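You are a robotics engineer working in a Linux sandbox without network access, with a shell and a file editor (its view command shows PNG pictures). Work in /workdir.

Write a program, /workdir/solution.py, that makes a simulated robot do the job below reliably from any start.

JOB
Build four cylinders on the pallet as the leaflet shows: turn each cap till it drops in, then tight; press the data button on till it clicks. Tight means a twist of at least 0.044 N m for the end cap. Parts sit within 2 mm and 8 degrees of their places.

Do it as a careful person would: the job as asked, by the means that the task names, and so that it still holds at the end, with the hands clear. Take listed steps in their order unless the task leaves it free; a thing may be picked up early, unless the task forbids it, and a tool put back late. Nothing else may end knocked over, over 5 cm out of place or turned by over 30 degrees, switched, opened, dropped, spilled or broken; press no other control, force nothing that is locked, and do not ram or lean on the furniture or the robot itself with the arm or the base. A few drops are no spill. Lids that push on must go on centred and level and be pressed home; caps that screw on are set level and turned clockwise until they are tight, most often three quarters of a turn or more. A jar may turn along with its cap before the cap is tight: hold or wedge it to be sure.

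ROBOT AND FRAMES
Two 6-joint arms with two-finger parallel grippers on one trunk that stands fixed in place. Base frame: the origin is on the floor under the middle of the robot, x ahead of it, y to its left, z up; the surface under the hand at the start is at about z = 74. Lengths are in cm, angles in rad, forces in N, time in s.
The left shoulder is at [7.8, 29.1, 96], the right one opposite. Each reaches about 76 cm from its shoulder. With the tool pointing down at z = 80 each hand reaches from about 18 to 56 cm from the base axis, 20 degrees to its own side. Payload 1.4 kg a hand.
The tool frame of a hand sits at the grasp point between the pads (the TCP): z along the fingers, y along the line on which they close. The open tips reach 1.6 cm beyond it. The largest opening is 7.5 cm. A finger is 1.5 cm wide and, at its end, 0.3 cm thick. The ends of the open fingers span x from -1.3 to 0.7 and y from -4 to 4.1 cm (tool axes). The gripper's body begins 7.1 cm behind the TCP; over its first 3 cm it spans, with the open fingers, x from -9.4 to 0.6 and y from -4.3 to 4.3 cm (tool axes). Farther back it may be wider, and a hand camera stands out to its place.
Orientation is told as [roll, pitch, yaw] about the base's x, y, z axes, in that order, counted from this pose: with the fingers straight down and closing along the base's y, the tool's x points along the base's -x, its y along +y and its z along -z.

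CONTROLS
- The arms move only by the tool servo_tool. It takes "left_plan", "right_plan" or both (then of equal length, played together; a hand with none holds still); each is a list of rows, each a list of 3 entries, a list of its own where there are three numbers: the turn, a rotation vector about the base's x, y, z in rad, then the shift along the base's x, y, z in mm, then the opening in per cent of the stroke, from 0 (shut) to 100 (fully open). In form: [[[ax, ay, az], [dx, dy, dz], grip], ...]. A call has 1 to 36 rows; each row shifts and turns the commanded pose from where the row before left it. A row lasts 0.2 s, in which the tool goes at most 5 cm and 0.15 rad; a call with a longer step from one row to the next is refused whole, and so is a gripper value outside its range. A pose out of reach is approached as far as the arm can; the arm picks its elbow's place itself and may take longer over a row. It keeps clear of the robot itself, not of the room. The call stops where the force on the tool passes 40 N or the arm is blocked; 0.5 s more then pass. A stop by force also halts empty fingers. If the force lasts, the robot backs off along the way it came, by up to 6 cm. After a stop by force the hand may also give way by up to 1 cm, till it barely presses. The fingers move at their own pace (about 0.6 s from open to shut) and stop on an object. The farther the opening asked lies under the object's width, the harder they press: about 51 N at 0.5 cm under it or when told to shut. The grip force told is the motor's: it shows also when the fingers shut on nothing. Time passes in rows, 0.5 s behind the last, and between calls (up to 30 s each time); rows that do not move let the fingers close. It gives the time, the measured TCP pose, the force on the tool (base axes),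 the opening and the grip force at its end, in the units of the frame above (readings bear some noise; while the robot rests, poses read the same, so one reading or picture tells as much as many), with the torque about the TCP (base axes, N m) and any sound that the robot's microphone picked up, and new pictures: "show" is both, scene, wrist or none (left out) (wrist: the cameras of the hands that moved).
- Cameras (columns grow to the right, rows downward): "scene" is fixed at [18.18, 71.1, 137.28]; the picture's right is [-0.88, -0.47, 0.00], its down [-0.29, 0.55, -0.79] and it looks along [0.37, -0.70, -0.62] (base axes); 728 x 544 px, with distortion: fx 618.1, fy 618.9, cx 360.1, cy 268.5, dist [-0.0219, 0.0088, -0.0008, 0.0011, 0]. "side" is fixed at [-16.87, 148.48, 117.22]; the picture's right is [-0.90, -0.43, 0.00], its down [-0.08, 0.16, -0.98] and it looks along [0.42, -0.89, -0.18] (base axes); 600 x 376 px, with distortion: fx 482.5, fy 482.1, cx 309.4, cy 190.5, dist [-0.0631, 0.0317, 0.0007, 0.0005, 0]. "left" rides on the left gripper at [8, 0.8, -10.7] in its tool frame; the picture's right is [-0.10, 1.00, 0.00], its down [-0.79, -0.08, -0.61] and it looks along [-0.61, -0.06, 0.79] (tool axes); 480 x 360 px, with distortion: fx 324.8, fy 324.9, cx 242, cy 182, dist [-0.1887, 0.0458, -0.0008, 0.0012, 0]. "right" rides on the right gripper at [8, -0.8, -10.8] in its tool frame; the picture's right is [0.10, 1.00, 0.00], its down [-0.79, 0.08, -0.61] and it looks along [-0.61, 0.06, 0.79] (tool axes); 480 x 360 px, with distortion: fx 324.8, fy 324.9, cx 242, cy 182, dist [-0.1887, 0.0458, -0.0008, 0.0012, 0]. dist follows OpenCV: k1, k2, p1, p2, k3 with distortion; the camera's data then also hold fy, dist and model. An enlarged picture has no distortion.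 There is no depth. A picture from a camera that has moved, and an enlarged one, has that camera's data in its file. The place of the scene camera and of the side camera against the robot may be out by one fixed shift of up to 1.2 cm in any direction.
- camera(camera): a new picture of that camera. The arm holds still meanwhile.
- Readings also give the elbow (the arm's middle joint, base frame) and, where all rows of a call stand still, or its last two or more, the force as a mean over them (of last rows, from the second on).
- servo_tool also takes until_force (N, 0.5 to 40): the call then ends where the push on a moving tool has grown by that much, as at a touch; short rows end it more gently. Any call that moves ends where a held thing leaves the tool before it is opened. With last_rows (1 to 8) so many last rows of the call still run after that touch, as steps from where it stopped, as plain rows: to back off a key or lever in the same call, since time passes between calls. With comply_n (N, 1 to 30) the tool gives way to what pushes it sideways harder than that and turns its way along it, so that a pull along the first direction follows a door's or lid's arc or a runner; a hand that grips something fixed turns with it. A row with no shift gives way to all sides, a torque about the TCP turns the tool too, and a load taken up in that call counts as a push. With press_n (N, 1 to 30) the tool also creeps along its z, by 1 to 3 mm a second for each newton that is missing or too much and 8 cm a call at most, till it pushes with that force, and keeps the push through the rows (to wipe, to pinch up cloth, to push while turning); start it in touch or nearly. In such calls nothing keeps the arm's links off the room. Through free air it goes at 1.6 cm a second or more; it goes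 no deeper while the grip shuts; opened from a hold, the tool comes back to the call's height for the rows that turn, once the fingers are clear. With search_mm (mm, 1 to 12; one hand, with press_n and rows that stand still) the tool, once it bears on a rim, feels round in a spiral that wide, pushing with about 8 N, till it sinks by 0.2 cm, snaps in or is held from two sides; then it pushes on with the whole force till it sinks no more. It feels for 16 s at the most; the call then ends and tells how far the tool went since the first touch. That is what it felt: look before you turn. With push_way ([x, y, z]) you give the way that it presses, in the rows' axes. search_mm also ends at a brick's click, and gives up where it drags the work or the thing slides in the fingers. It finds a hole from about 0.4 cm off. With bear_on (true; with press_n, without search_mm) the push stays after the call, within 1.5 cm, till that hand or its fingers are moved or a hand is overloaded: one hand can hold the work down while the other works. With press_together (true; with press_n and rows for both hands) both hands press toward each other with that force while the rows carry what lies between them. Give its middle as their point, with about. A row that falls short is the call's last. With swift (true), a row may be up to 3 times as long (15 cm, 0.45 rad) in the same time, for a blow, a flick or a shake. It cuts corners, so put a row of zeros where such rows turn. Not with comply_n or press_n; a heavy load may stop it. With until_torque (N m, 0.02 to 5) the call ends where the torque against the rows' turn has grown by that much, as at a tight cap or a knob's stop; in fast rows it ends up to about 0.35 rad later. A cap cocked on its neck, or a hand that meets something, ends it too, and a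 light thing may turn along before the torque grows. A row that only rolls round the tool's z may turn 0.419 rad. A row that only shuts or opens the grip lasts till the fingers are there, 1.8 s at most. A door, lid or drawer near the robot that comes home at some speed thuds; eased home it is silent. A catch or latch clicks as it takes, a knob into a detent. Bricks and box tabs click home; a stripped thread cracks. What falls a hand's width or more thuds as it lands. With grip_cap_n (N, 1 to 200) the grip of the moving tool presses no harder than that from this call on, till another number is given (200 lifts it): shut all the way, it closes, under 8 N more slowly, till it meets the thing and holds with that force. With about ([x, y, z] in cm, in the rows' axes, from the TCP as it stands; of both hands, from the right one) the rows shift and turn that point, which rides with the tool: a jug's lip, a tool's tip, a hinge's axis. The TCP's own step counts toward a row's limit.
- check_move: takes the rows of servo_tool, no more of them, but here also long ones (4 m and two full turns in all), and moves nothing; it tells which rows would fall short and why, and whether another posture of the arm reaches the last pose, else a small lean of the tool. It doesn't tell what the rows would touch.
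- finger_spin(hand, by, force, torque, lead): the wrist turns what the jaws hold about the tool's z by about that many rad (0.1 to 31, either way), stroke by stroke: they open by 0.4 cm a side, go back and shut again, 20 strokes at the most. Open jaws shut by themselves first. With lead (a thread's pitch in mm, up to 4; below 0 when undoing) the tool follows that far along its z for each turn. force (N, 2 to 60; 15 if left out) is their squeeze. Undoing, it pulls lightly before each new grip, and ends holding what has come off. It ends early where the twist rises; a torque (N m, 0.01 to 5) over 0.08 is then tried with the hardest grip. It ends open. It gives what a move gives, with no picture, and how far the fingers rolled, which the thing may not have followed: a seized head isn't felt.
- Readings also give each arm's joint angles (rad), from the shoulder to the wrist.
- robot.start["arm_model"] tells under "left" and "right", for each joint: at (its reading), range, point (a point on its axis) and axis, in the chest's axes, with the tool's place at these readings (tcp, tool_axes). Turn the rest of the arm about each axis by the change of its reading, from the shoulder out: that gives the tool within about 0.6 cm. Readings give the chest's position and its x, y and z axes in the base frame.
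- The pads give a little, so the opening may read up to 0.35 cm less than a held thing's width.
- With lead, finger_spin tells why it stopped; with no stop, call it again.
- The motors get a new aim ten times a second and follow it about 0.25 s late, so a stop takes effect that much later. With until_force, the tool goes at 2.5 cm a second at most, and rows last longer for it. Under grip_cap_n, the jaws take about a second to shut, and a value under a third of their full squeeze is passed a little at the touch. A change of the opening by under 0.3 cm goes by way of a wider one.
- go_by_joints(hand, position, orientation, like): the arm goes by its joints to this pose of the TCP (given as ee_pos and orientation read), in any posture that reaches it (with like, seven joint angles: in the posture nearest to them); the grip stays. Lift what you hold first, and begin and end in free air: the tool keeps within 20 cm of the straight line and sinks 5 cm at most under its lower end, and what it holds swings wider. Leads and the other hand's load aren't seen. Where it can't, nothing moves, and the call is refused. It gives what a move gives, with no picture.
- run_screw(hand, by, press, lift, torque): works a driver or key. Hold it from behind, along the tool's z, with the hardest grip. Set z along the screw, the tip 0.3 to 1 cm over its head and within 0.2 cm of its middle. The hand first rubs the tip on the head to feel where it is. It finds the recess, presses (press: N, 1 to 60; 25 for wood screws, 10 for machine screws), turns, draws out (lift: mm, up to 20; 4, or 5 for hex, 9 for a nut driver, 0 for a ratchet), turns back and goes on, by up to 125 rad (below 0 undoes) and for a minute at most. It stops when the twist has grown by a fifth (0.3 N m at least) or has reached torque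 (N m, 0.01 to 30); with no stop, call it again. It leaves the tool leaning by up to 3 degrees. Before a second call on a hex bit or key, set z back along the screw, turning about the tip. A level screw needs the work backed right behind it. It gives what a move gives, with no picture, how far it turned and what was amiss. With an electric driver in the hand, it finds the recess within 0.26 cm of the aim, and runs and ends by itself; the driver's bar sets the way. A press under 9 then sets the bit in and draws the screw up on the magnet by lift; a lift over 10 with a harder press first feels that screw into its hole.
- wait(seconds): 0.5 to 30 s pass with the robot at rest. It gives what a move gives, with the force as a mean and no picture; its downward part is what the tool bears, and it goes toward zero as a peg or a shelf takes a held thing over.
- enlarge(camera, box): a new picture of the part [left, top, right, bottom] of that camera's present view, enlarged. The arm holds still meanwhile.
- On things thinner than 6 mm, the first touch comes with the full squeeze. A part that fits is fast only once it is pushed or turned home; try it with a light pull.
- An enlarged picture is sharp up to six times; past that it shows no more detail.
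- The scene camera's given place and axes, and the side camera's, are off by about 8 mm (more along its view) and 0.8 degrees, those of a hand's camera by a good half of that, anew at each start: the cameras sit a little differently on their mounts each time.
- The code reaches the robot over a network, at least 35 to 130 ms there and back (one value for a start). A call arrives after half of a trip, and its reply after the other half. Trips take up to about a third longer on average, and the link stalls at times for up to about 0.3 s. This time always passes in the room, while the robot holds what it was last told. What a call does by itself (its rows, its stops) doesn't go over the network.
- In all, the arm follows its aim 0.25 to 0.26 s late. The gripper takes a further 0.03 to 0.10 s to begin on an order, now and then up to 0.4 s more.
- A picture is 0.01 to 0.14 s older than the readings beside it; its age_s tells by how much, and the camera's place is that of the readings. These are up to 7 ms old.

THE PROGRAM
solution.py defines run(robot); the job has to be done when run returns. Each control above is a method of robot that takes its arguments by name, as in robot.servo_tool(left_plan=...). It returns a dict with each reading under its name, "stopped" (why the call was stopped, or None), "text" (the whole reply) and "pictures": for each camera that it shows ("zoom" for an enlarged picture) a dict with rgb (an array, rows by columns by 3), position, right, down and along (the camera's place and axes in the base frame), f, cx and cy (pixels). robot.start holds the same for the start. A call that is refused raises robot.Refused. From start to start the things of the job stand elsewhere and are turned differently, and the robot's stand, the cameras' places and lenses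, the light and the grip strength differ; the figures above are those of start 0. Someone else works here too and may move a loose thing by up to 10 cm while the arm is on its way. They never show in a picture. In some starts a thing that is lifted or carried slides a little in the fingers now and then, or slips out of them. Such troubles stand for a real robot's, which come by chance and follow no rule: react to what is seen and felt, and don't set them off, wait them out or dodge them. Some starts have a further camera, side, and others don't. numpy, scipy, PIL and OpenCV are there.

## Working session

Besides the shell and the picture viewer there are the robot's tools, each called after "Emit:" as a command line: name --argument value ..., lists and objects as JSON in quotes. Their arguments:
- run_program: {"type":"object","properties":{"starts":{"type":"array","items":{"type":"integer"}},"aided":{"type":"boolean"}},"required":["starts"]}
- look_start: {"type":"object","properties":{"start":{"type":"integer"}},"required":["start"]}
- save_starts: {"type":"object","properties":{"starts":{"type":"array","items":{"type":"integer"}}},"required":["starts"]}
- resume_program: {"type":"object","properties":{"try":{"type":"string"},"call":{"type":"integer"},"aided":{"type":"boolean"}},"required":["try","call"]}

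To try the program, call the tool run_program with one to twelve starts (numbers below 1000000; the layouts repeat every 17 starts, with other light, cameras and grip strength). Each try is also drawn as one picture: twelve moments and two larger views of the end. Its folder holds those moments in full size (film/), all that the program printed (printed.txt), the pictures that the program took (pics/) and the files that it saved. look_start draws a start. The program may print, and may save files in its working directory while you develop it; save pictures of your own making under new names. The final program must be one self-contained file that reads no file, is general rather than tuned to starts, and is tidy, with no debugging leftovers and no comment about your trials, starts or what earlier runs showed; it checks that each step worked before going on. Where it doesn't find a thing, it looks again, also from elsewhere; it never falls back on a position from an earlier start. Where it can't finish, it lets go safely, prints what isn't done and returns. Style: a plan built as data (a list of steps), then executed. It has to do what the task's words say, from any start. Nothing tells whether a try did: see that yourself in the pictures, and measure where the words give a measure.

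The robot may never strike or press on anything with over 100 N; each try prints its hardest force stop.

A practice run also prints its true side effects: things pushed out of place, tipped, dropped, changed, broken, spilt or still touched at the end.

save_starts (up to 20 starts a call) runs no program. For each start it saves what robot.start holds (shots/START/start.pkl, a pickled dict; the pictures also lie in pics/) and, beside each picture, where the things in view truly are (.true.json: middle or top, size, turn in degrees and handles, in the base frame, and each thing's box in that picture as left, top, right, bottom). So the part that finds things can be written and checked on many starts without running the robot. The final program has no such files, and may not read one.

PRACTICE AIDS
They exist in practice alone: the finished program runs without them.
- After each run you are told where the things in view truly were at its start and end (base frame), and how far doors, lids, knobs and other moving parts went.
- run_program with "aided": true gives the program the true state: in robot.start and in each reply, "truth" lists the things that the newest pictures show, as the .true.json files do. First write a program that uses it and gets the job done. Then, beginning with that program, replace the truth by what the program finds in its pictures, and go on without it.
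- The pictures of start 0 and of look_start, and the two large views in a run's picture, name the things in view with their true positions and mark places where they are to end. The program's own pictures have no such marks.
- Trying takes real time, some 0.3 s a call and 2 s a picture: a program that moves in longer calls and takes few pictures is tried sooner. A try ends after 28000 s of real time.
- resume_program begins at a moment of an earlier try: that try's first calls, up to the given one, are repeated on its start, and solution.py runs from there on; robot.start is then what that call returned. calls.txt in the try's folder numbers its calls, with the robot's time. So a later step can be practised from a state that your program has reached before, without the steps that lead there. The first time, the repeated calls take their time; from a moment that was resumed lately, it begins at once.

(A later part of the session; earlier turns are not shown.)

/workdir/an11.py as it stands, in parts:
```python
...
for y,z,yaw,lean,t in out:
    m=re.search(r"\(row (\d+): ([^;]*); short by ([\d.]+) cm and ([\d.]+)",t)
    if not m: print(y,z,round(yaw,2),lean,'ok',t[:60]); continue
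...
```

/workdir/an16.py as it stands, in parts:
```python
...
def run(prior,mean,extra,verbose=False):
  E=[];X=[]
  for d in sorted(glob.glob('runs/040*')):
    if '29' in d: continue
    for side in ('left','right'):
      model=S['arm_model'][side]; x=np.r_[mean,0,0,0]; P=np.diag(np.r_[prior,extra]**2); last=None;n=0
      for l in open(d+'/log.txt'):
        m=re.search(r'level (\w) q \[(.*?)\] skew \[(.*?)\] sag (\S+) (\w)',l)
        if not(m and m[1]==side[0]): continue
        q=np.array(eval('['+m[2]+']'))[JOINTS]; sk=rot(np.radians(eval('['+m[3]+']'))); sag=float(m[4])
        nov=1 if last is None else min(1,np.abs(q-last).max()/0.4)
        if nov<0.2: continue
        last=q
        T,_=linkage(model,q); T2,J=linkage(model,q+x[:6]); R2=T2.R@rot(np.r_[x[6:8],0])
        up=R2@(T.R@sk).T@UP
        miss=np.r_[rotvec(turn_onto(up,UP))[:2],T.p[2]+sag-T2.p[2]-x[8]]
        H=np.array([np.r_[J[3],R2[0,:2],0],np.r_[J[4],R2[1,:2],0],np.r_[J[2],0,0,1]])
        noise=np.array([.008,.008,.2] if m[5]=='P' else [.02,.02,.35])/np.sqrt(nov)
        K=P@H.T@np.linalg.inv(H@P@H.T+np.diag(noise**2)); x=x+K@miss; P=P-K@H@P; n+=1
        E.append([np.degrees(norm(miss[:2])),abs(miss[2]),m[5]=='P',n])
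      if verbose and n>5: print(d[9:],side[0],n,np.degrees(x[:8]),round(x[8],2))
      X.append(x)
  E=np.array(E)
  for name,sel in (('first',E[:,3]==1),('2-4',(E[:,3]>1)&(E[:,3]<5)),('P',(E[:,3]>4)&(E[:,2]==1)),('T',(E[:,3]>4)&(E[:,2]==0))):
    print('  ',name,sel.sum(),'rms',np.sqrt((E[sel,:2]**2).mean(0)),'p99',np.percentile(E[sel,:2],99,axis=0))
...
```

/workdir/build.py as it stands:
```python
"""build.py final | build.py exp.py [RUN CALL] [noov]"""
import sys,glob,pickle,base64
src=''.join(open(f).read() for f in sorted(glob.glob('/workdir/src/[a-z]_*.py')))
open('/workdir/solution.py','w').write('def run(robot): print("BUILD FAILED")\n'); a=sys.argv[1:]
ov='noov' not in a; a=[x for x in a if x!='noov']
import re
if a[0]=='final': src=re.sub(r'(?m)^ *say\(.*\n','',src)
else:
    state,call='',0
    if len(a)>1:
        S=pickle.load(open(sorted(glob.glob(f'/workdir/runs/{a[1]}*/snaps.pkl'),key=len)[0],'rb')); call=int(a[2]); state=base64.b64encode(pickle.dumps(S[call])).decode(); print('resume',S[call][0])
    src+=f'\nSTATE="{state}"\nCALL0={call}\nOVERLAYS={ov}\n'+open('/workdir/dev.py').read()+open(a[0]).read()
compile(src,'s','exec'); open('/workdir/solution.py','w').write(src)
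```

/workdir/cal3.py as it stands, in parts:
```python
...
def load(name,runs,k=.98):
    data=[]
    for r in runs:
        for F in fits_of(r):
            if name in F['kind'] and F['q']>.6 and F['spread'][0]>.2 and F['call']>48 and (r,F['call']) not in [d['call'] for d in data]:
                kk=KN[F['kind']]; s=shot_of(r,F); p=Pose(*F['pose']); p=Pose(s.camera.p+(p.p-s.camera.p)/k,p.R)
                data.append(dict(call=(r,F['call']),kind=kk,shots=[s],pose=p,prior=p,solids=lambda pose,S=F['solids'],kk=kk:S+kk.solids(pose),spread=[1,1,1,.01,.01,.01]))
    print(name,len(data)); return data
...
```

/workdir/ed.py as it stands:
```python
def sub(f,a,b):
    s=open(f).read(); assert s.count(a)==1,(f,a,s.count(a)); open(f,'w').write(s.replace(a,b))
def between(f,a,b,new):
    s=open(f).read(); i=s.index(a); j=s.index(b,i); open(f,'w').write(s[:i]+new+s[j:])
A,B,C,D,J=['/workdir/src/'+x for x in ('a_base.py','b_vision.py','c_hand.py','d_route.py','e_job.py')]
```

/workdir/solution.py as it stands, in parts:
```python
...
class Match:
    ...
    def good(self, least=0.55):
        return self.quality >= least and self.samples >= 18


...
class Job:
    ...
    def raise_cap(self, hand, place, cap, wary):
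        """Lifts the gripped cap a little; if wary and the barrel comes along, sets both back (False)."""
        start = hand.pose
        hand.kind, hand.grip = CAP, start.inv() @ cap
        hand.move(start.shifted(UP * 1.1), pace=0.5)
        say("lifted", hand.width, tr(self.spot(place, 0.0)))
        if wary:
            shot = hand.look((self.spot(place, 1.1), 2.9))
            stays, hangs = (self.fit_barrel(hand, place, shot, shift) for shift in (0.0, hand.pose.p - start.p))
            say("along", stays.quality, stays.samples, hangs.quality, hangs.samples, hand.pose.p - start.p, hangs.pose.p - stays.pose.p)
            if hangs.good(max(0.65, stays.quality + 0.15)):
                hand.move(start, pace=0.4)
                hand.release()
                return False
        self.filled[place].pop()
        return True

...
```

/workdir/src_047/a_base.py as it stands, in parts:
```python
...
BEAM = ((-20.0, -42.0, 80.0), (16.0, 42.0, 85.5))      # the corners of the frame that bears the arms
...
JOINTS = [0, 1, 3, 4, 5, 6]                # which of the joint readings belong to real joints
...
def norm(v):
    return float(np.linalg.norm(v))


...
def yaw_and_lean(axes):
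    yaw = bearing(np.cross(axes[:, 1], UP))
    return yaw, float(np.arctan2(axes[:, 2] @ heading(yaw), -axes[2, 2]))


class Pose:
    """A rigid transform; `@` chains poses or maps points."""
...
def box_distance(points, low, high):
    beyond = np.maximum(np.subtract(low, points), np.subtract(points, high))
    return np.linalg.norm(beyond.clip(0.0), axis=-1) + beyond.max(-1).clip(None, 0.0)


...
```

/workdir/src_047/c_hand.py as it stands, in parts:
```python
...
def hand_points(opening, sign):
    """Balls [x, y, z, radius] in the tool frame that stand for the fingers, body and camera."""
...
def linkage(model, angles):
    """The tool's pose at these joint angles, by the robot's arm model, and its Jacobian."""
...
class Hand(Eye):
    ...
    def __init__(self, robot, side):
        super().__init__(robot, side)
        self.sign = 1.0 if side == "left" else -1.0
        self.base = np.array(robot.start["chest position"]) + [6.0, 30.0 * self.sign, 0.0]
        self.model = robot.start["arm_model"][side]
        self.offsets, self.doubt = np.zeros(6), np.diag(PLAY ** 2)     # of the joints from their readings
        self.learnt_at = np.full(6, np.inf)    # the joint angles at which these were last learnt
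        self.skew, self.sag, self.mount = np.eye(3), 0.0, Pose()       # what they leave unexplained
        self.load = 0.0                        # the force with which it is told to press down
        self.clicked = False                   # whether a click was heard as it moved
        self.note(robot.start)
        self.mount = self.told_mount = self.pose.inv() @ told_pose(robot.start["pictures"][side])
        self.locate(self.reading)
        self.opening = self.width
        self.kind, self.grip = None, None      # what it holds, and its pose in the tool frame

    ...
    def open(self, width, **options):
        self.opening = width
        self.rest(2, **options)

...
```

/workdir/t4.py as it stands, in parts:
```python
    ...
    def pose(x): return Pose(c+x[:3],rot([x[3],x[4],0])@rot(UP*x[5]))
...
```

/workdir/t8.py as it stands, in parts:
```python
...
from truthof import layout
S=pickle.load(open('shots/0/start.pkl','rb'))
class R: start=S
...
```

```bash
cd /workdir && cat > an23.py <<'EOF'
import re,glob,pickle,sys
import numpy as np
src=''.join(open(f).read() for f in sorted(glob.glob('/workdir/src/[a-z]_*.py')))
src=re.sub(r'(?m)^ *say\(.*\n','',src); exec(src)
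S=pickle.load(open('shots/0/start.pkl','rb'))
rows=[]
for f in sorted(glob.glob('runs/0[34]*/log.txt')):
    q={}
    for l in open(f):
        m=re.search(r'level (\w) q \[(.*?)\]',l)
        if m: q[m[1]]=np.array(eval(m[2]))[JOINTS]; continue
        m=re.match(r'\[(\d+) \d+s\]\s+(\w) \d+ d \[(.*?)\] w \[(.*?)\] -> \[(.*?)\] F \S+ T \S+ g (\S+)',l)
        if not m: continue
        h=m[2]; w=np.array(eval(m[4])); p=np.array(eval(m[5]))
        if norm(w)>0.15: q.pop(h,None)
        if h not in q or p[0]>34 or p[2]>84: continue
        side='left' if h=='l' else 'right'
        T=linkage(S['arm_model'][side],q[h])[0]
        R=T.R; pose=Pose(p,R)
        balls=hand_points(5.6,1.0 if h=='l' else -1.0)
        d=box_distance(pose@balls[:,:3],*BEAM)-balls[:,3]; i=d.argmin()
        rows.append((d[i],'meet the robot' in l,f.split('/')[1],int(m[1]),h,p,np.round(yaw_and_lean(R),2),balls[i].round(1),(pose@balls[i,:3]).round(1), re.search(r'short by \S+ cm',l)[0] if 'short by' in l else ''))
seen=set()
for r in sorted(rows,key=lambda r:r[0]):
    k=(r[1],r[2],r[3]//25)
    if k in seen: continue
    seen.add(k)
    if r[1] or r[0]<2.2: print(f'{r[0]:.2f}',*r[1:])
EOF
python3 an23.py | head -60
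```

```text
-0.56 False 047_start83 375 r [20.56 20.96 77.7 ] [1.71 0.54] [-0.2  4.8 -6.4  0.9] [16.3 17.2 83.4] 
-0.55 False 047_start83 374 r [20.57 21.09 77.92] [1.71 0.54] [-0.2  4.8 -6.4  0.9] [16.4 17.4 83.7] 
-0.30 False 044_start59 458 l [21.6  14.75 79.13] [-1.5   0.27] [-0.2 -4.8 -6.4  0.9] [16.6 15.9 85.3] 
-0.30 False 043_start66 339 l [21.23 21.5  78.57] [-1.33  0.1 ] [-0.2 -4.8 -6.4  0.9] [16.6 20.8 85.1] 
-0.25 False 044_start59 560 l [21.5   1.36 79.22] [-1.57  0.29] [-0.2 -4.8 -6.4  0.9] [16.6  2.9 85.4] 
-0.22 False 047_start76 598 l [21.55  1.26 79.41] [-1.57  0.28] [-0.2 -4.8 -6.4  0.9] [16.7  2.8 85.6] 
0.16 False 044_start78 575 r [18.55  1.5  77.59] [ 0.72 -0.29] [ 0.2  3.6 -2.2  0.5] [16.6  4.3 80. ] 
0.17 False 044_start78 574 r [18.56  1.79 77.74] [ 0.72 -0.29] [ 0.2  3.6 -2.2  0.5] [16.6  4.6 80.1] 
0.21 False 044_start52 1693 l [ 22.85 -11.37  76.45] [-1.07  0.29] [  8.7   0.9 -11.6   2. ] [18.2 -0.6 85.1] 
0.34 False 043_start39 381 r [ 20.86 -10.97  79.08] [ 0.92 -0.01] [-0.2  4.8 -6.4  0.9] [17.2 -7.9 85.6] 
0.38 False 033_start1 625 l [22.87 -6.   77.19] [-1.09  0.28] [  8.7   0.9 -11.6   2. ] [18.3  4.7 85.9] 
0.39 False 043_start61 530 l [21.88 -2.2  78.06] [-1.39  0.18] [-0.2 -4.8 -6.4  0.9] [17.3 -2.1 84.7] 
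0.41 False 044_start78 475 l [22.08 -2.03 78.17] [-1.39  0.18] [-0.2 -4.8 -6.4  0.9] [17.3 -1.9 84.6] 
0.41 True 043_start39 375 r [ 20.94 -10.87  77.79] [ 0.92 -0.01] [-0.2  4.8 -6.4  0.9] [17.3 -7.8 84.3] short by 0.3 cm
0.43 False 033_start1 624 l [22.88 -6.07 77.36] [-1.09  0.28] [  8.7   0.9 -11.6   2. ] [18.4  4.6 86.1] 
0.44 True 047_start73 257 r [ 20.99 -10.79  78.39] [0.92 0.  ] [-0.2  4.8 -6.4  0.9] [17.3 -7.7 84.9] short by 0.4 cm
0.47 True 047_start73 246 r [ 21.01 -10.91  79.11] [0.92 0.  ] [-0.2  4.8 -6.4  0.9] [17.4 -7.9 85.6] short by 0.5 cm
0.47 False 031_start5 274 r [ 20.7  -17.29  76.72] [ 0.95 -0.11] [-0.2  4.8 -6.4  0.9] [ 17.4 -13.8  83.2] 
0.49 False 044_start52 563 l [22.48 -5.48 79.04] [-1.29  0.29] [-0.2 -4.8 -6.4  0.9] [17.4 -5.2 85.2] 
0.49 False 031_start5 275 r [ 20.72 -17.31  79.  ] [ 0.95 -0.11] [-0.2  4.8 -6.4  0.9] [ 17.4 -13.9  85.4] 
0.53 False 043_start39 373 r [ 21.09 -10.97  78.86] [ 0.92 -0.  ] [-0.2  4.8 -6.4  0.9] [17.4 -7.9 85.3] 
0.67 False 043_start43 579 l [ 23.   -20.56  76.87] [-1.21  0.42] [-0.2 -4.8 -6.4  0.9] [ 17.6 -20.   82.8] 
0.69 False 047_start73 234 r [ 21.18 -10.88  78.97] [ 0.9 -0. ] [-0.2  4.8 -6.4  0.9] [17.6 -7.7 85.4] 
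0.69 True 047_start76 1147 l [28.13 -1.87 80.7 ] [-2.67 -0.16] [-8.9 -3.4 -5.4  1.2] [17.9 -3.  84.4] short by 0.5 cm
0.69 True 047_start76 1150 l [28.13 -1.88 80.71] [-2.67 -0.16] [-8.9 -3.4 -5.4  1.2] [17.9 -3.1 84.4] short by 0.7 cm
0.70 False 047_start69 475 l [22.69 -5.45 79.1 ] [-1.32  0.28] [-0.2 -4.8 -6.4  0.9] [17.6 -5.1 85.3] 
0.70 False 047_start73 255 r [ 21.25 -10.64  77.34] [0.92 0.  ] [-0.2  4.8 -6.4  0.9] [17.6 -7.6 83.8] 
0.70 False 040_start25 375 l [21.74  1.22 78.82] [-1.04  0.06] [-0.2 -4.8 -6.4  0.9] [17.6 -1.  85.3] 
0.70 False 031_start1 391 l [22.68 -5.51 78.97] [-1.36  0.28] [-0.2 -4.8 -6.4  0.9] [17.6 -5.  85.2] 
0.70 False 047_start76 1156 l [28.14 -1.91 80.78] [-2.67 -0.16] [-8.9 -3.4 -5.4  1.2] [17.9 -3.1 84.4] 
0.72 False 040_start25 373 l [21.76  1.13 76.88] [-1.04  0.06] [-0.2 -4.8 -6.4  0.9] [17.6 -1.1 83.4] 
0.77 False 044_start60 420 l [ 23.08 -20.39  77.05] [-1.23  0.43] [-0.2 -4.8 -6.4  0.9] [ 17.7 -19.7  82.9] 
0.79 False 044_start60 426 l [ 23.1  -20.22  78.94] [-1.23  0.43] [-0.2 -4.8 -6.4  0.9] [ 17.7 -19.5  84.8] 
0.80 True 047_start76 1121 l [28.27 -1.65 78.64] [-2.67 -0.17] [-8.9 -3.4 -5.4  1.2] [18.  -2.8 82.2] short by 0.9 cm
0.80 False 032_start1 392 l [22.77 -5.46 79.11] [-1.36  0.28] [-0.2 -4.8 -6.4  0.9] [17.7 -4.9 85.3] 
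0.81 False 043_start66 634 l [22.02 -7.78 78.26] [-1.24 -0.03] [-0.2 -4.8 -6.4  0.9] [17.7 -9.6 84.8] 
0.86 False 033_start1 689 l [23.52  9.32 77.01] [-1.09  0.28] [  8.7   0.9 -11.6   2. ] [18.8 19.9 85.7] 
0.89 False 047_start69 474 l [22.88 -5.92 77.1 ] [-1.32  0.28] [-0.2 -4.8 -6.4  0.9] [17.8 -5.6 83.3] 
0.91 False 047_start76 1139 l [28.35 -2.05 78.85] [-2.67 -0.16] [-8.9 -3.4 -5.4  1.2] [18.1 -3.2 82.5] 
0.98 False 047_start87 369 r [ 31.54 -20.23  78.41] [0.39 0.66] [  8.7  -0.9 -11.6   2. ] [ 19.  -26.5  82.2] 
1.02 False 042_start36 181 r [ 31.58 -20.31  78.33] [0.4  0.67] [  8.7  -0.9 -11.6   2. ] [ 19.  -26.6  82.1] 
1.03 False 044_start70 391 r [ 31.62 -20.28  78.25] [0.39 0.67] [  8.7  -0.9 -11.6   2. ] [ 19.  -26.5  81.9] 
1.06 False 047_start76 366 l [21.99 14.58 76.55] [-0.76 -0.04] [  8.7   0.9 -11.6   2. ] [16.9 21.2 88.4] 
1.08 False 040_start26 134 l [23.06 -7.32 76.12] [-1.38  0.21] [-0.2 -4.8 -6.4  0.9] [18.  -7.1 82.3] 
1.10 False 044_start60 85 l [22.96 -6.95 78.18] [-1.14  0.22] [-0.2 -4.8 -6.4  0.9] [18.  -7.9 84.4] 
1.11 False 043_start61 556 l [19.39  1.1  79.07] [-0.65 -0.42] [ 0.3 -3.2 -0.5  0.3] [17.4 -1.3 79.7] 
1.17 False 043_start41 794 l [24.5  15.56 75.79] [-0.95  0.16] [  8.7   0.9 -11.6   2. ] [19.1 24.5 85.9] 
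1.22 False 043_start43 131 l [23.05 -7.32 78.06] [-1.13  0.2 ] [-0.2 -4.8 -6.4  0.9] [18.1 -8.4 84.3] 
1.22 False 043_start53 413 r [ 31.74 -20.04  78.32] [0.4  0.66] [  8.7  -0.9 -11.6   2. ] [ 19.2 -26.4  82.1] 
1.27 False 047_start69 542 l [23.42  9.36 78.62] [-1.35  0.27] [-0.2 -4.8 -6.4  0.9] [18.2  9.8 84.7] 
1.28 False 042_start44 85 l [27.03 20.82 76.46] [-0.4   0.07] [  8.7   0.9 -11.6   2. ] [18.7 25.6 87.4] 
1.28 False 043_start39 562 r [ 20.76 -17.11  78.41] [ 0.84 -0.19] [-0.2  4.8 -6.4  0.9] [ 18.2 -13.   84.8] 
1.28 False 044_start52 810 l [ 23.8  -12.21  76.66] [-1.08  0.28] [  8.7   0.9 -11.6   2. ] [19.3 -1.5 85.3] 
1.29 False 031_start5 245 r [ 20.69 -10.76  77.04] [ 0.87 -0.22] [-0.2  4.8 -6.4  0.9] [18.2 -6.6 83.4] 
1.31 False 033_start5 239 r [ 20.81 -10.77  77.12] [ 0.88 -0.22] [-0.2  4.8 -6.4  0.9] [18.2 -6.6 83.4] 
1.33 False 044_start57 524 l [ 22.76 -12.92  78.99] [-1.12  0.26] [-0.2 -4.8 -6.4  0.9] [ 18.2 -13.5  85.6] 
1.35 False 033_start5 475 r [ 30.05 -33.95  76.47] [-0.13  0.19] [  8.7  -0.9 -11.6   2. ] [ 19.3 -33.4  86.2] 
1.37 False 040_start25 512 r [22.56 13.98 79.05] [1.45 0.21] [-0.2  4.8 -6.4  0.9] [18.2 13.3 85.8] 
1.37 False 044_start78 317 l [28.49 37.15 78.64] [0.79 0.37] [  8.7   0.9 -11.6   2. ] [19.3 29.  86.3] 
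1.38 False 043_start39 980 r [ 26.6  -28.7   75.68] [0.61 0.09] [  8.7  -0.9 -11.6   2. ] [ 19.2 -35.1  86.5] 
```

```bash
cd /workdir && cat src/b_vision.py
```

```text
# -------------------------------------------------------------------------------------- seeing

class Shot:
    """An enlarged picture, which has no distortion, and the pose of the camera that took it."""

    def __init__(self, picture, camera):
        self.rgb = np.asarray(picture["rgb"], np.float32)
        self.camera = camera
        self.f = float(picture["f"])
        self.centre = np.array([picture["cx"], picture["cy"]], float)
        self.size = np.array(self.rgb.shape[1::-1])
        self.tones = None

    def project(self, points):
        seen = (np.asarray(points, float) - self.camera.p) @ self.camera.R
        return seen[..., :2] / np.maximum(seen[..., 2:], 1e-3) * self.f + self.centre

    def on_plane(self, pixel, z):
        """The point at height z that shows at the pixel; far away if the ray does not sink."""
        ray = self.camera.R @ np.r_[(np.asarray(pixel) - self.centre) / self.f, 1.0]
        return self.camera.p + ray * (z - self.camera.p[2]) / min(ray[2], -1e-3)

    def scale(self, point):
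        """Pixels to the cm at the point."""
        return self.f / max((point - self.camera.p) @ self.camera.axis, 1.0)

    def shows(self, pixels, margin=4.0):
        return ((pixels > margin) & (pixels < self.size - 1 - margin)).all(-1)

    def colours(self):
        """Hue (degrees, -60 to 300), saturation and value, with the colour cast taken out."""
        if self.tones is None:
            rgb = cv2.GaussianBlur(self.rgb, (0, 0), 0.7)
            few = rgb[::4, ::4].reshape(-1, 3)
            grey = few[(np.ptp(few, axis=1) < 0.16 * few.max(1)) & (few.max(1) > 90)]
            if len(grey) > 200:
                cast = np.median(grey, 0)
                rgb = rgb * np.clip(cast.mean() / cast, 0.94, 1.06).astype(np.float32)
            hue, saturation, value = cv2.split(cv2.cvtColor(rgb, cv2.COLOR_RGB2HSV))
            self.tones = (hue + 60) % 360 - 60, saturation, value
        return self.tones

    def wire(self, point):
        """A picture in which brass wire near the point stands out as ridges."""
        hue, saturation, _ = self.colours()
        brass = 100 * np.exp(-((hue - 40) / 12) ** 4) * np.clip(saturation / 0.45, 0, 1) ** 2
        thick = max(0.028 * self.scale(point), 0.7)
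        return cv2.GaussianBlur(brass, (0, 0), thick) - cv2.GaussianBlur(brass, (0, 0), 2.5 * thick)

    def from_above(self, xs, ys, z):
        """The picture laid flat on a level plane: rows along x, columns along y."""
        grid = np.stack(np.broadcast_arrays(xs[:, None], ys[None, :], z), -1)
        pixels = self.project(grid)
        return sample(self.rgb, pixels), self.shows(pixels)


def sample(image, pixels):
    pixels = np.clip(pixels, -1e4, 1e4).astype(np.float32)
    return cv2.remap(image, pixels[..., 0], pixels[..., 1], cv2.INTER_LINEAR,
                     borderMode=cv2.BORDER_REPLICATE)


def visible_part(shot, outline, pose, solids):
    """The samples that the shot shows: their points, pixels, outward normals and cues."""
    points = pose @ outline[:, :3]
    pixels = shot.project(points)
    along = unit(shot.project(points + 0.01 * outline[:, 3:6] @ pose.R.T) - pixels)
    normals = along[:, ::-1] * [1, -1]
    outward = shot.project(points + 0.01 * outline[:, 6:9] @ pose.R.T) - pixels
    normals *= np.where((outward * normals).sum(1) < 0, -1, 1)[:, None]
    keep = shot.shows(pixels) & ~hidden(points, shot.camera.p, solids)
    return points[keep], pixels[keep], normals[keep], outline[keep, 9:]


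def edge_strength(gradient, cues):
    """How well colour gradients [sample, place, rgb] match the samples' cues."""
    return np.where(cues.any(1)[:, None], (gradient * cues[:, None]).sum(2),
                    0.8 * np.linalg.norm(gradient, axis=2))


def nearest_edges(image, pixels, normals, cues, reach):
    """How far along each normal the best edge (in a grey picture: ridge) lies; NaN for none."""
    steps = np.arange(-np.ceil(reach) - 3, np.ceil(reach) + 3.1, 0.5)
    across = pixels[:, None] + steps[None, :, None] * normals[:, None]
    along = (normals[:, ::-1] * [1, -1])[:, None]
    profile = sum(sample(image, across + k * along) for k in (-1.5, 0.0, 1.5)) / 3
    if image.ndim == 2:
        strength = gaussian_filter1d(profile, 1.5, axis=1)
    else:
        strength = edge_strength(2 * gaussian_filter1d(profile, 2.0, axis=1, order=1), cues)
    before, here, after = strength[:, :-2], strength[:, 1:-1], strength[:, 2:]
    steps = steps[1:-1]
    peak = (here >= before) & (here > after) & (here > 1.6) & (np.abs(steps) <= reach)
    score = np.where(peak, np.sqrt(np.abs(here)) * np.exp(-1.5 * (steps / reach) ** 2), 0.0)
    best = np.arange(len(pixels)), score.argmax(1)
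    bend = np.minimum(before[best] - 2 * here[best] + after[best], -1e-6)
    found = steps[best[1]] + 0.25 * (before[best] - after[best]) / bend
    return np.where(score[best] > 0, found, np.nan)


@dataclass
class Match:
    """A fitted pose; `quality` is the share of the visible outline that lies on edges."""
    pose: Pose
    quality: float = 0.0
    samples: int = 0

    @property
    def weight(self):
        return (self.quality - 0.45) * self.samples

    def good(self, least=0.55):
        return self.quality >= least and self.samples >= 18


def fit(views, start, prior, spread, reach):
    """Pulls outlines onto the edges in pictures.

    A view is (shot, image, outline_for(eye), solids_for(pose)). The pose is kept near the prior
    by `spread`: three lengths and three angles in the thing's own axes. `reach` is in cm.
    """
    pose, weight = start, np.asarray(spread, float) ** -2
    for share in (1.0, 1.0, 0.6, 0.4, 0.25, 0.0, 0.0, None):
        rows, misses, reaches = [], [], []
        for shot, image, outline_for, solids_for in views:
            points, pixels, normals, cues = visible_part(
                shot, outline_for(pose.inv() @ shot.camera.p), pose, solids_for(pose))
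            if len(points) < 8:
                continue
            span = max(2.5, max((share or 0.0) * reach, 0.04) * shot.scale(pose.p))
            motions = [np.broadcast_to(a, points.shape) for a in pose.R.T]
            motions += [np.cross(a, points - pose.p) for a in pose.R.T]
            rows.append(np.stack([((shot.project(points + 1e-3 * m) - pixels) * normals).sum(1)
                                  for m in motions], 1) * 1e3)
            misses.append(nearest_edges(image, pixels, normals, cues, span))
            reaches.append(np.full(len(points), span))
        if not rows:
            return Match(start)
        slopes, miss, span = np.vstack(rows), np.concatenate(misses), np.concatenate(reaches)
        found, miss = np.isfinite(miss), np.nan_to_num(miss)
        if share is None:
            return Match(pose, float((found & (np.abs(miss) < 0.45 * span)).mean()), len(miss))
        off = np.r_[(pose.p - prior.p) @ pose.R, rotvec(prior.R.T @ pose.R)]
        step = np.zeros(6)
        for tight in (1.0, 0.5, 0.33, 0.25):
            noise = np.maximum(tight * span, 0.7)
            trust = found / (1 + ((miss - slopes @ step) / noise) ** 2) ** 2 / noise ** 2
            trust *= min(1.0, 120 / len(miss))
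            step = np.linalg.solve(slopes.T @ (slopes * trust[:, None]) + np.diag(weight),
                                   slopes.T @ (trust * miss) - weight * off)
        pose = pose @ Pose(step[:3], rot(step[3:]))


def best_shift(shot, image, outline, pose, solids, radius, plane):
    """Slides the outline in the plane of two axes; returns its best score and the pose that has it."""
    points, _, normals, cues = visible_part(shot, outline, pose, solids)
    if len(points) < 8:
        return 0.0, pose
    scale = shot.scale(pose.p)
    pace = max(1.0, 0.035 * scale, radius * scale / 22)
    steps = np.arange(-np.ceil(radius * scale / pace), np.ceil(radius * scale / pace) + 1) * pace / scale
    shifts = np.stack(np.meshgrid(steps, steps), -1).reshape(-1, 2) @ plane.T
    places = shot.project(points[:, None] + shifts[None])
    if image.ndim == 2:
        strength = sample(image, places)
    else:
        soft = cv2.GaussianBlur(image, (0, 0), 0.6 * pace)
        aside = pace * normals[:, None]
        strength = edge_strength(sample(soft, places + aside) - sample(soft, places - aside), cues)
    score = (strength / (np.abs(strength) + 14.0)).mean(0)
    score -= 0.03 * (shifts ** 2).sum(1) / steps[-1] ** 2
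    return float(score.max()), pose.shifted(shifts[score.argmax()])


def fit_part(shot, kind, guess, spread, radius, solids=()):
    """Fits a part that lies within `radius` of the guess, as the shot sees it."""
    coil = kind is SPRING and unit(shot.camera.p - guess.p) @ guess.axis < 0.92    # from above it is a tube
    image, outline_for = (shot.wire(guess.p), lambda eye: coil_outline()) if coil else (shot.rgb, kind.outline)
    view = shot, image, outline_for, lambda pose: kind.solids(pose) + list(solids)
    reach = 0.1 if coil else 0.14
    matches = [fit([view], guess, guess, spread, reach)]
    if not matches[0].good(0.8):
        outline = outline_for(guess.inv() @ shot.camera.p)
        starts = [best_shift(shot, image, outline, guess @ Pose(R=rot(UP * spin)),
                             kind.solids(guess) + list(solids), radius, shot.camera.R[:, :2])
                  for spin in np.arange(12 if coil else 1) * PI / 6]
        matches += [fit([view], start, Pose(guess.p, start.R), spread, reach)
                    for _, start in sorted(starts, key=lambda s: -s[0])[:3]]
    return max(matches, key=lambda match: match.quality)


def fit_fingers(views):
    """Fits the fingers, in the tool frame, to views from a camera whose place is roughly known."""
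    matches = []
    for (shot, image, outline_for, _), nearer in itertools.product(views, (0.0, 0.8, -0.8)):
        guess = Pose(nearer * unit(shot.camera.p))
        match = Match(best_shift(shot, image, outline_for(None), guess, [], 1.8, shot.camera.R[:, :2])[1])
        for reach in (0.4, 0.15):
            match = fit(views, match.pose, Pose(), [0.5, 0.5, 0.5, 0.005, 0.005, 0.005], reach)
        matches.append(match)
    return max(matches, key=lambda match: match.quality)


def fit_pallet(shots, filled, guess, spread, reach, solids=()):
    views = [(shot, shot.rgb, lambda eye: pallet_outline(filled, eye),
              lambda pose: pallet_solids(pose, filled) + list(solids)) for shot in shots]
    return fit(views, guess, guess, spread, reach)


def settle_pallet(shot, filled, guess, solids):
    """Fits the pallet from a rough guess."""
    for reach in (0.6, 0.45, 0.3):
        match = fit_pallet([shot], filled, guess, [1, 1, 1.5, 0.06, 0.06, 0.06], reach, solids)
        guess = match.pose
    return match


def pallet_near(shot, filled, guess, radius, solids):
    """The best match of the pallet within the radius and 7 degrees of the guess, however much is hidden."""
    outline = pallet_outline(filled, guess.inv() @ shot.camera.p)
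    poses = [guess @ Pose(R=rot(UP * yaw)) for yaw in np.linspace(-0.12, 0.12, 9)]
    starts = [best_shift(shot, shot.rgb, outline, pose, pallet_solids(pose, filled) + solids, radius, pose.R[:, :2])
              for pose in poses]
    best = Match(guess)
    for _, start in sorted(starts, key=lambda start: -start[0])[:4]:
        if not best.good(0.8):
            best = max(best, settle_pallet(shot, filled, start, solids), key=lambda match: match.quality)
    return best


def ring_scores(shot, xs, ys, z, radius, cue):
    """For each point of a level plane, how much of a circle about it is an edge (0 to 1).

    The cue is 1 where the outside is the lighter, -1 where it is the darker, 0 for any change.
    """
    pace = xs[1] - xs[0]
    flat, shown = shot.from_above(xs, ys, z)
    flat = cv2.GaussianBlur(flat, (0, 0), 0.9)
    slope = cv2.Sobel(flat, -1, 0, 1) + 1j * cv2.Sobel(flat, -1, 1, 0)
    slope = slope.mean(2) if cue else (slope ** 2).mean(2)
    slope *= shown / (np.abs(slope) + (14.0 if cue else 400.0))
    offsets = np.arange(-int(radius / pace) - 3, int(radius / pace) + 4) * pace
    around = offsets[:, None] + 1j * offsets[None, :]
    band = np.exp(-((np.abs(around) - radius) / pace) ** 2)
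    kernel = band / band.sum() * np.exp(1j * np.angle(around) * (1 if cue else 2)) * (cue or 1)
    return sum(cv2.filter2D(part(slope).astype(np.float32), -1, part(kernel).astype(np.float32),
                            borderType=cv2.BORDER_CONSTANT) for part in (np.real, np.imag))


def peaks(scores, apart, least, most):
    """The places of the highest local maxima."""
    top = (scores >= cv2.dilate(scores, np.ones((apart, apart)))) & (scores > least)
    places = np.argwhere(top)
    chosen = []
    for place in places[np.argsort(-scores[top])]:
        if all(np.abs(place - other).max() > apart // 2 for other in chosen):
            chosen.append(place)
        if len(chosen) == most:
            break
    return chosen


def pallet_candidates(shot, filled, area, most=2):
    """Scores and poses within the area at which the pockets, or what is in them, match the picture."""
    pace, rim = 0.15, 60
    xs, ys = (np.arange(low - rim * pace, high + rim * pace, pace) for low, high in area)
    looks = [(PLATE, POCKET_RADIUS, 1) if not parts
             else (PLATE - POCKET_DEPTH + 2.8, 2.0, -1) if parts[-1] is CAP
             else (PLATE - POCKET_DEPTH + 2.5, 1.95, 0) for parts in filled[:PIN]]
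    rings = {}
    for look in set(looks):
        scores = ring_scores(shot, xs, ys, *look)
        rings[look] = cv2.dilate(scores, np.ones((5, 5))) + 0.2 * cv2.blur(scores, (3, 3))
    best = np.full((len(xs) - 2 * rim, len(ys) - 2 * rim), -9.0, np.float32)
    yaws = np.zeros_like(best)
    for yaw in np.arange(0.0, 2 * PI, 0.04):
        total = 0.0
        for look, centre in zip(looks, POCKETS):
            i, j = (rim + (rot(UP * yaw) @ np.r_[centre, 0.0])[:2] / pace).round().astype(int)
            total = total + rings[look][i:i + best.shape[0], j:j + best.shape[1]]
        yaws[total > best] = yaw
        best = np.maximum(best, total)
    return [(best[i, j], Pose([xs[i + rim], ys[j + rim], PLATE], rot(UP * yaws[i, j])))
            for i, j in peaks(best, 13, 0.7, most)]


def tape_scores(shot, pallet):
    """For each of the MIDDLES, how much yellow tape shows where the work place would then end."""
    xs = pallet.p[0] + np.arange(-15.0, 15.0, 0.5)
    scores = 0.0
    for ys in (MIDDLES - STATION, MIDDLES + STATION):
        pixels = shot.project(np.stack(np.broadcast_arrays(xs[:, None], ys[None, :], TABLE), -1))
        hue, saturation, _ = (sample(tone, pixels) for tone in shot.colours())
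        scores += ((np.abs(hue - 56) < 12) & (saturation > 0.35) & shot.shows(pixels)).mean(0)
    return gaussian_filter1d(scores, 5.0) * (np.abs(MIDDLES - pallet.p[1]) < 15.0)


def around(point, reach):
    return [(value - reach, value + reach) for value in point[:2]]


def cap_candidates(shot, area):
    pace = 0.1
    xs, ys = (np.arange(low - 2.5, high + 2.5, pace) for low, high in area)
    z = TABLE + CAP.height
    rims = cv2.dilate(ring_scores(shot, xs, ys, z, 1.97, -1), np.ones((3, 3)))
    holes = cv2.dilate(ring_scores(shot, xs, ys, z, 0.45, 1), np.ones((5, 5)))
    return [np.array([xs[i], ys[j], TABLE]) for i, j in peaks(np.minimum(rims, holes), 25, 0.33, 8)]


def candidates(shot, kind, area=WORK_AREA):
    """Places on the table within the area where the picture suggests a part of this kind."""
    if kind is CAP:
        return cap_candidates(shot, area)
    hue, saturation, value = shot.colours()
    mask = ((hue > kind.hue[0]) & (hue < kind.hue[1]) & (saturation > kind.pallor)
            & (value * saturation > 14)).astype(np.uint8)
    middle = TABLE + 0.45 * kind.height
    scale = shot.scale(shot.on_plane(shot.size * [0.5, 0.3], middle))
    gap = int((0.6 if kind is SPRING else 0.25) * scale) * 2 + 1
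    mask = cv2.morphologyEx(mask, cv2.MORPH_CLOSE, cv2.getStructuringElement(cv2.MORPH_ELLIPSE, (gap, gap)))
    if kind in (BUTTON, SPRING):       # their colour is near that of the tape on the table
        depth = cv2.distanceTransform(mask, cv2.DIST_L2, 5)
        spots = [(place[::-1], depth[tuple(place)] ** 2 * PI)
                 for place in peaks(depth, int(kind.radius * scale) * 2 + 1, 0.3 * kind.radius * scale, 30)]
    else:
        _, _, stats, centres = cv2.connectedComponentsWithStats(mask)
        spots = zip(centres[1:], stats[1:, cv2.CC_STAT_AREA])
    places = []
    for pixel, size in spots:
        point = shot.on_plane(pixel, middle)
        share = size / (PI * (kind.radius * shot.scale(point)) ** 2)
        if ((0.5 if kind is BUTTON else 0.3) < share < 2.8
                and all(low < value < high for value, (low, high) in zip(point, area))):
            places.append(np.r_[point[:2], TABLE])
    return places


def relief(shot, pose):
    """How steeply the brightness changes across a cap's face: little on its top, much on its underside."""
    rings = np.stack([circle(radius, CAP.height, 36) for radius in np.arange(0.65, 1.8, 0.04)])
    value = sample(shot.colours()[2], shot.project(pose @ rings))
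    slope = gaussian_filter1d(value, 1.5, axis=0, order=1, mode="nearest") / 0.04
    return np.median(np.abs(slope).max(0)) / max(np.median(value), 1.0)


def has_its_look(shot, kind, pose):
    """Whether the part's top, where it is fitted, has the colour of its kind; a cap's is also plain."""
    if kind is SPRING:
        points = coil_outline()[:, :3]
    else:
        radius, z = {CAP: (1.2, 0.8), BUTTON: (0.85, 1.33), WIDE_BARREL: (1.87, 2.5),
                     NARROW_BARREL: (1.87, 2.5)}.get(kind, (0.7 * kind.radius, 0.42))
        points = circle(radius, z, 24)
    pixels = shot.project(pose @ points)[None]
    hue, saturation, value = (sample(tone, pixels)[0] for tone in shot.colours())
    if kind is CAP:
        ground = sample(shot.colours()[2], shot.project(pose @ circle(2.9, 0.0, 24))[None])
        light = pose.p[2] > PLATE or np.median(value) > np.percentile(ground, 40)
        return bool(light and np.median(saturation) < 0.2 and relief(shot, pose) < 1.3)
    return bool(((hue > kind.hue[0] - 3) & (hue < kind.hue[1] + 3)
                 & (saturation > 0.8 * kind.pallor)).mean() > 0.45)


def told_pose(picture):
    """The pose of a picture's camera, as the robot tells it."""
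    u, _, v = np.linalg.svd(np.array([picture[axis] for axis in ("right", "down", "along")]).T)
    return Pose(picture["position"], u @ v)


class Eye:
    """A camera that takes enlarged pictures. Its pose is put right by level things that it sees."""

    def __init__(self, robot, name):
        picture = robot.start["pictures"][name]
        self.robot, self.name = robot, name
        self.camera = told_pose(picture)
        self.f = float(picture["f"])
        self.centre = np.array([picture["cx"], picture["cy"]], float)
        self.bulge = np.array(picture.get("dist", np.zeros(2)))[:2]
        self.size = np.array(np.shape(picture["rgb"])[1::-1], float)

    def call(self, control, **arguments):
        try:
            return control(**arguments)
        except self.robot.Refused as refusal:
            raise Trouble(f"the robot refused a call: {refusal}") from refusal

    def enlarge(self, middle, width):
        half = self.size / 2 * np.clip(width / self.size[0], 1 / 6, 1.0)
        middle = np.clip(middle, half, self.size - half)
        box = [int(round(value)) for value in np.r_[middle - half, middle + half]]
        picture = self.call(self.robot.enlarge, camera=self.name, box=box)["pictures"]["zoom"]
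        return Shot(picture, self.viewpoint(picture))

    def viewpoint(self, picture):
        return self.camera

    def pixel(self, point):
        seen = self.camera.inv() @ point
        flat = seen[:2] / max(seen[2], 1.0)
        square = min(flat @ flat, 1.5)
        return self.centre + self.f * flat * (1 + self.bulge[0] * square + self.bulge[1] * square ** 2)

    def look(self, *balls):
        """The whole view, or the part of it that holds these (middle, radius) balls."""
        if not balls:
            return self.enlarge(self.size / 2, self.size[0])
        corners = np.array([self.pixel(middle) + side * radius * self.f / norm(middle - self.camera.p)
                            for middle, radius in balls for side in (1, -1)])
        return self.enlarge((corners.min(0) + corners.max(0)) / 2,
                            (np.ptp(corners, axis=0) / self.size).max() * self.size[0])

    def solids(self):
        """What of the robot itself hides the view."""
        return []

    def level(self, seen, z):
        """Takes note that a thing seen at this pose stands upright at z; returns its true pose."""
        turn = turn_onto(seen.axis, UP)
        change = Pose().turned(turn, seen.p).shifted(UP * (z - seen.p[2]))
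        self.camera = change @ self.camera
        return change @ seen

    def grounded(self, pose, level):
        """Where the line of sight to an upright part meets the table, be the camera level or not."""
        ray = (np.eye(3) if level else turn_onto(pose.axis, UP)) @ (pose.p - self.camera.p)
        return self.camera.p + ray * (TABLE - self.camera.p[2]) / ray[2]

    def find_pallet(self, shot, filled, area, facing):
        """The best match of the pallet within the area, turned by halves so as to face that way."""
        best, askew = Match(Pose()), copy.copy(shot)
        for tilts in ([UP * 0.0], circle(0.07, 0.0, 6)):   # the camera may be tilted against its reading
            guesses = []
            for tilt in tilts:
                change = Pose().turned(rot(tilt), shot.camera.p)
                askew.camera = change @ shot.camera
                guesses += [(score, change.inv() @ pose) for score, pose in pallet_candidates(askew, filled, area)]
            for _, guess in sorted(guesses, key=lambda guess: -guess[0])[:4]:
                if guess.R[:, 0] @ facing < 0:
                    guess = guess @ Pose(R=rot(UP * PI))
                close = self.look((guess.p, 10.0)) if shot.scale(guess.p) < 12 else shot
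                match = settle_pallet(close, filled, guess, self.solids())
                if match.samples > 80 and match.quality > best.quality:
                    best = match
                if best.good(0.7):
                    return best
        return best

    def examine(self, shot, kind, place, slack, screen):
        """The match of a part that stands about at this place on the table, or None."""
        if shot.scale(place) < 24 / kind.radius or not shot.shows(shot.project(place), 2.5 * shot.scale(place)):
            shot = self.look(kind.ball(place, 0.7))
        spread, solids = [slack, slack, slack, 0.04, 0.04, 1.0], self.solids() + screen
        match = fit_part(shot, kind, Pose(place), spread, 0.6, solids)
        for nearer in (0.0, 1.2, -1.2):
            if match.good(0.33) and not match.good(0.82):
                guess = match.pose.shifted(nearer * unit(shot.camera.p - match.pose.p))
                match = max(match, fit_part(shot, kind, guess, spread, 0.3, solids), key=lambda m: m.quality)
        upright = match.pose.tilt < 0.15 and abs(match.pose.p[2] - TABLE) < 3.2 * slack
        return match if match.good(0.68) and upright and has_its_look(shot, kind, match.pose) else None
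```

```bash
cd /workdir && python3 - <<'EOF'
exec(open('ed.py').read())
sub(J,"hangs.good(max(0.65, stays.quality + 0.15))","hangs.good(max(0.6, stays.quality + 0.24))")
EOF
python3 build.py final && wc solution.py && (python3 -m pyflakes solution.py 2>&1 | head); grep -n "say(\|truth\|tr(\|open(" solution.py; awk 'length>120' solution.py | wc -l; python3 - <<'EOF'
import ast,re
s=open('/workdir/solution.py').read(); t=ast.parse(s)
names=[n.name for n in ast.walk(t) if isinstance(n,(ast.FunctionDef,ast.ClassDef))]+[x.id for n in t.body if isinstance(n,ast.Assign) for tg in n.targets for x in ast.walk(tg) if isinstance(x,ast.Name)]
print([n for n in set(names) if len(re.findall(r'\b'+n+r'\b',s))<2])
# unused locals
for f in ast.walk(t):
    if isinstance(f,ast.FunctionDef):
        st={x.id for x in ast.walk(f) if isinstance(x,ast.Name) and isinstance(x.ctx,ast.Store)}; ld={x.id for x in ast.walk(f) if isinstance(x,ast.Name) and isinstance(x.ctx,ast.Load)}
        a={x.arg for x in f.args.args}
        if (st|a)-ld-{'_','self'}: print(f.name,(st|a)-ld-{'_','self'})
EOF
cp -r src src_048
```

```text
 1958 12147 98778 solution.py
python3.13: No module named pyflakes
897:        self.clicked |= any(sound in str(reply.get("heard")) for sound in ("click", "snap"))
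1067:    def open(self, width, **options):
1105:            self.open(width)
1651:            hand.open(width + 0.1)
1750:        hand.open(barrel.width + 2.2)
1780:                hand.open(CAP.width + GAPE)
1958:        print("Not done: " + "; ".join(str(step) for step in steps))
0
['run', '__str__', '__matmul__']
viewpoint {'picture'}
prepare {'step'}
```

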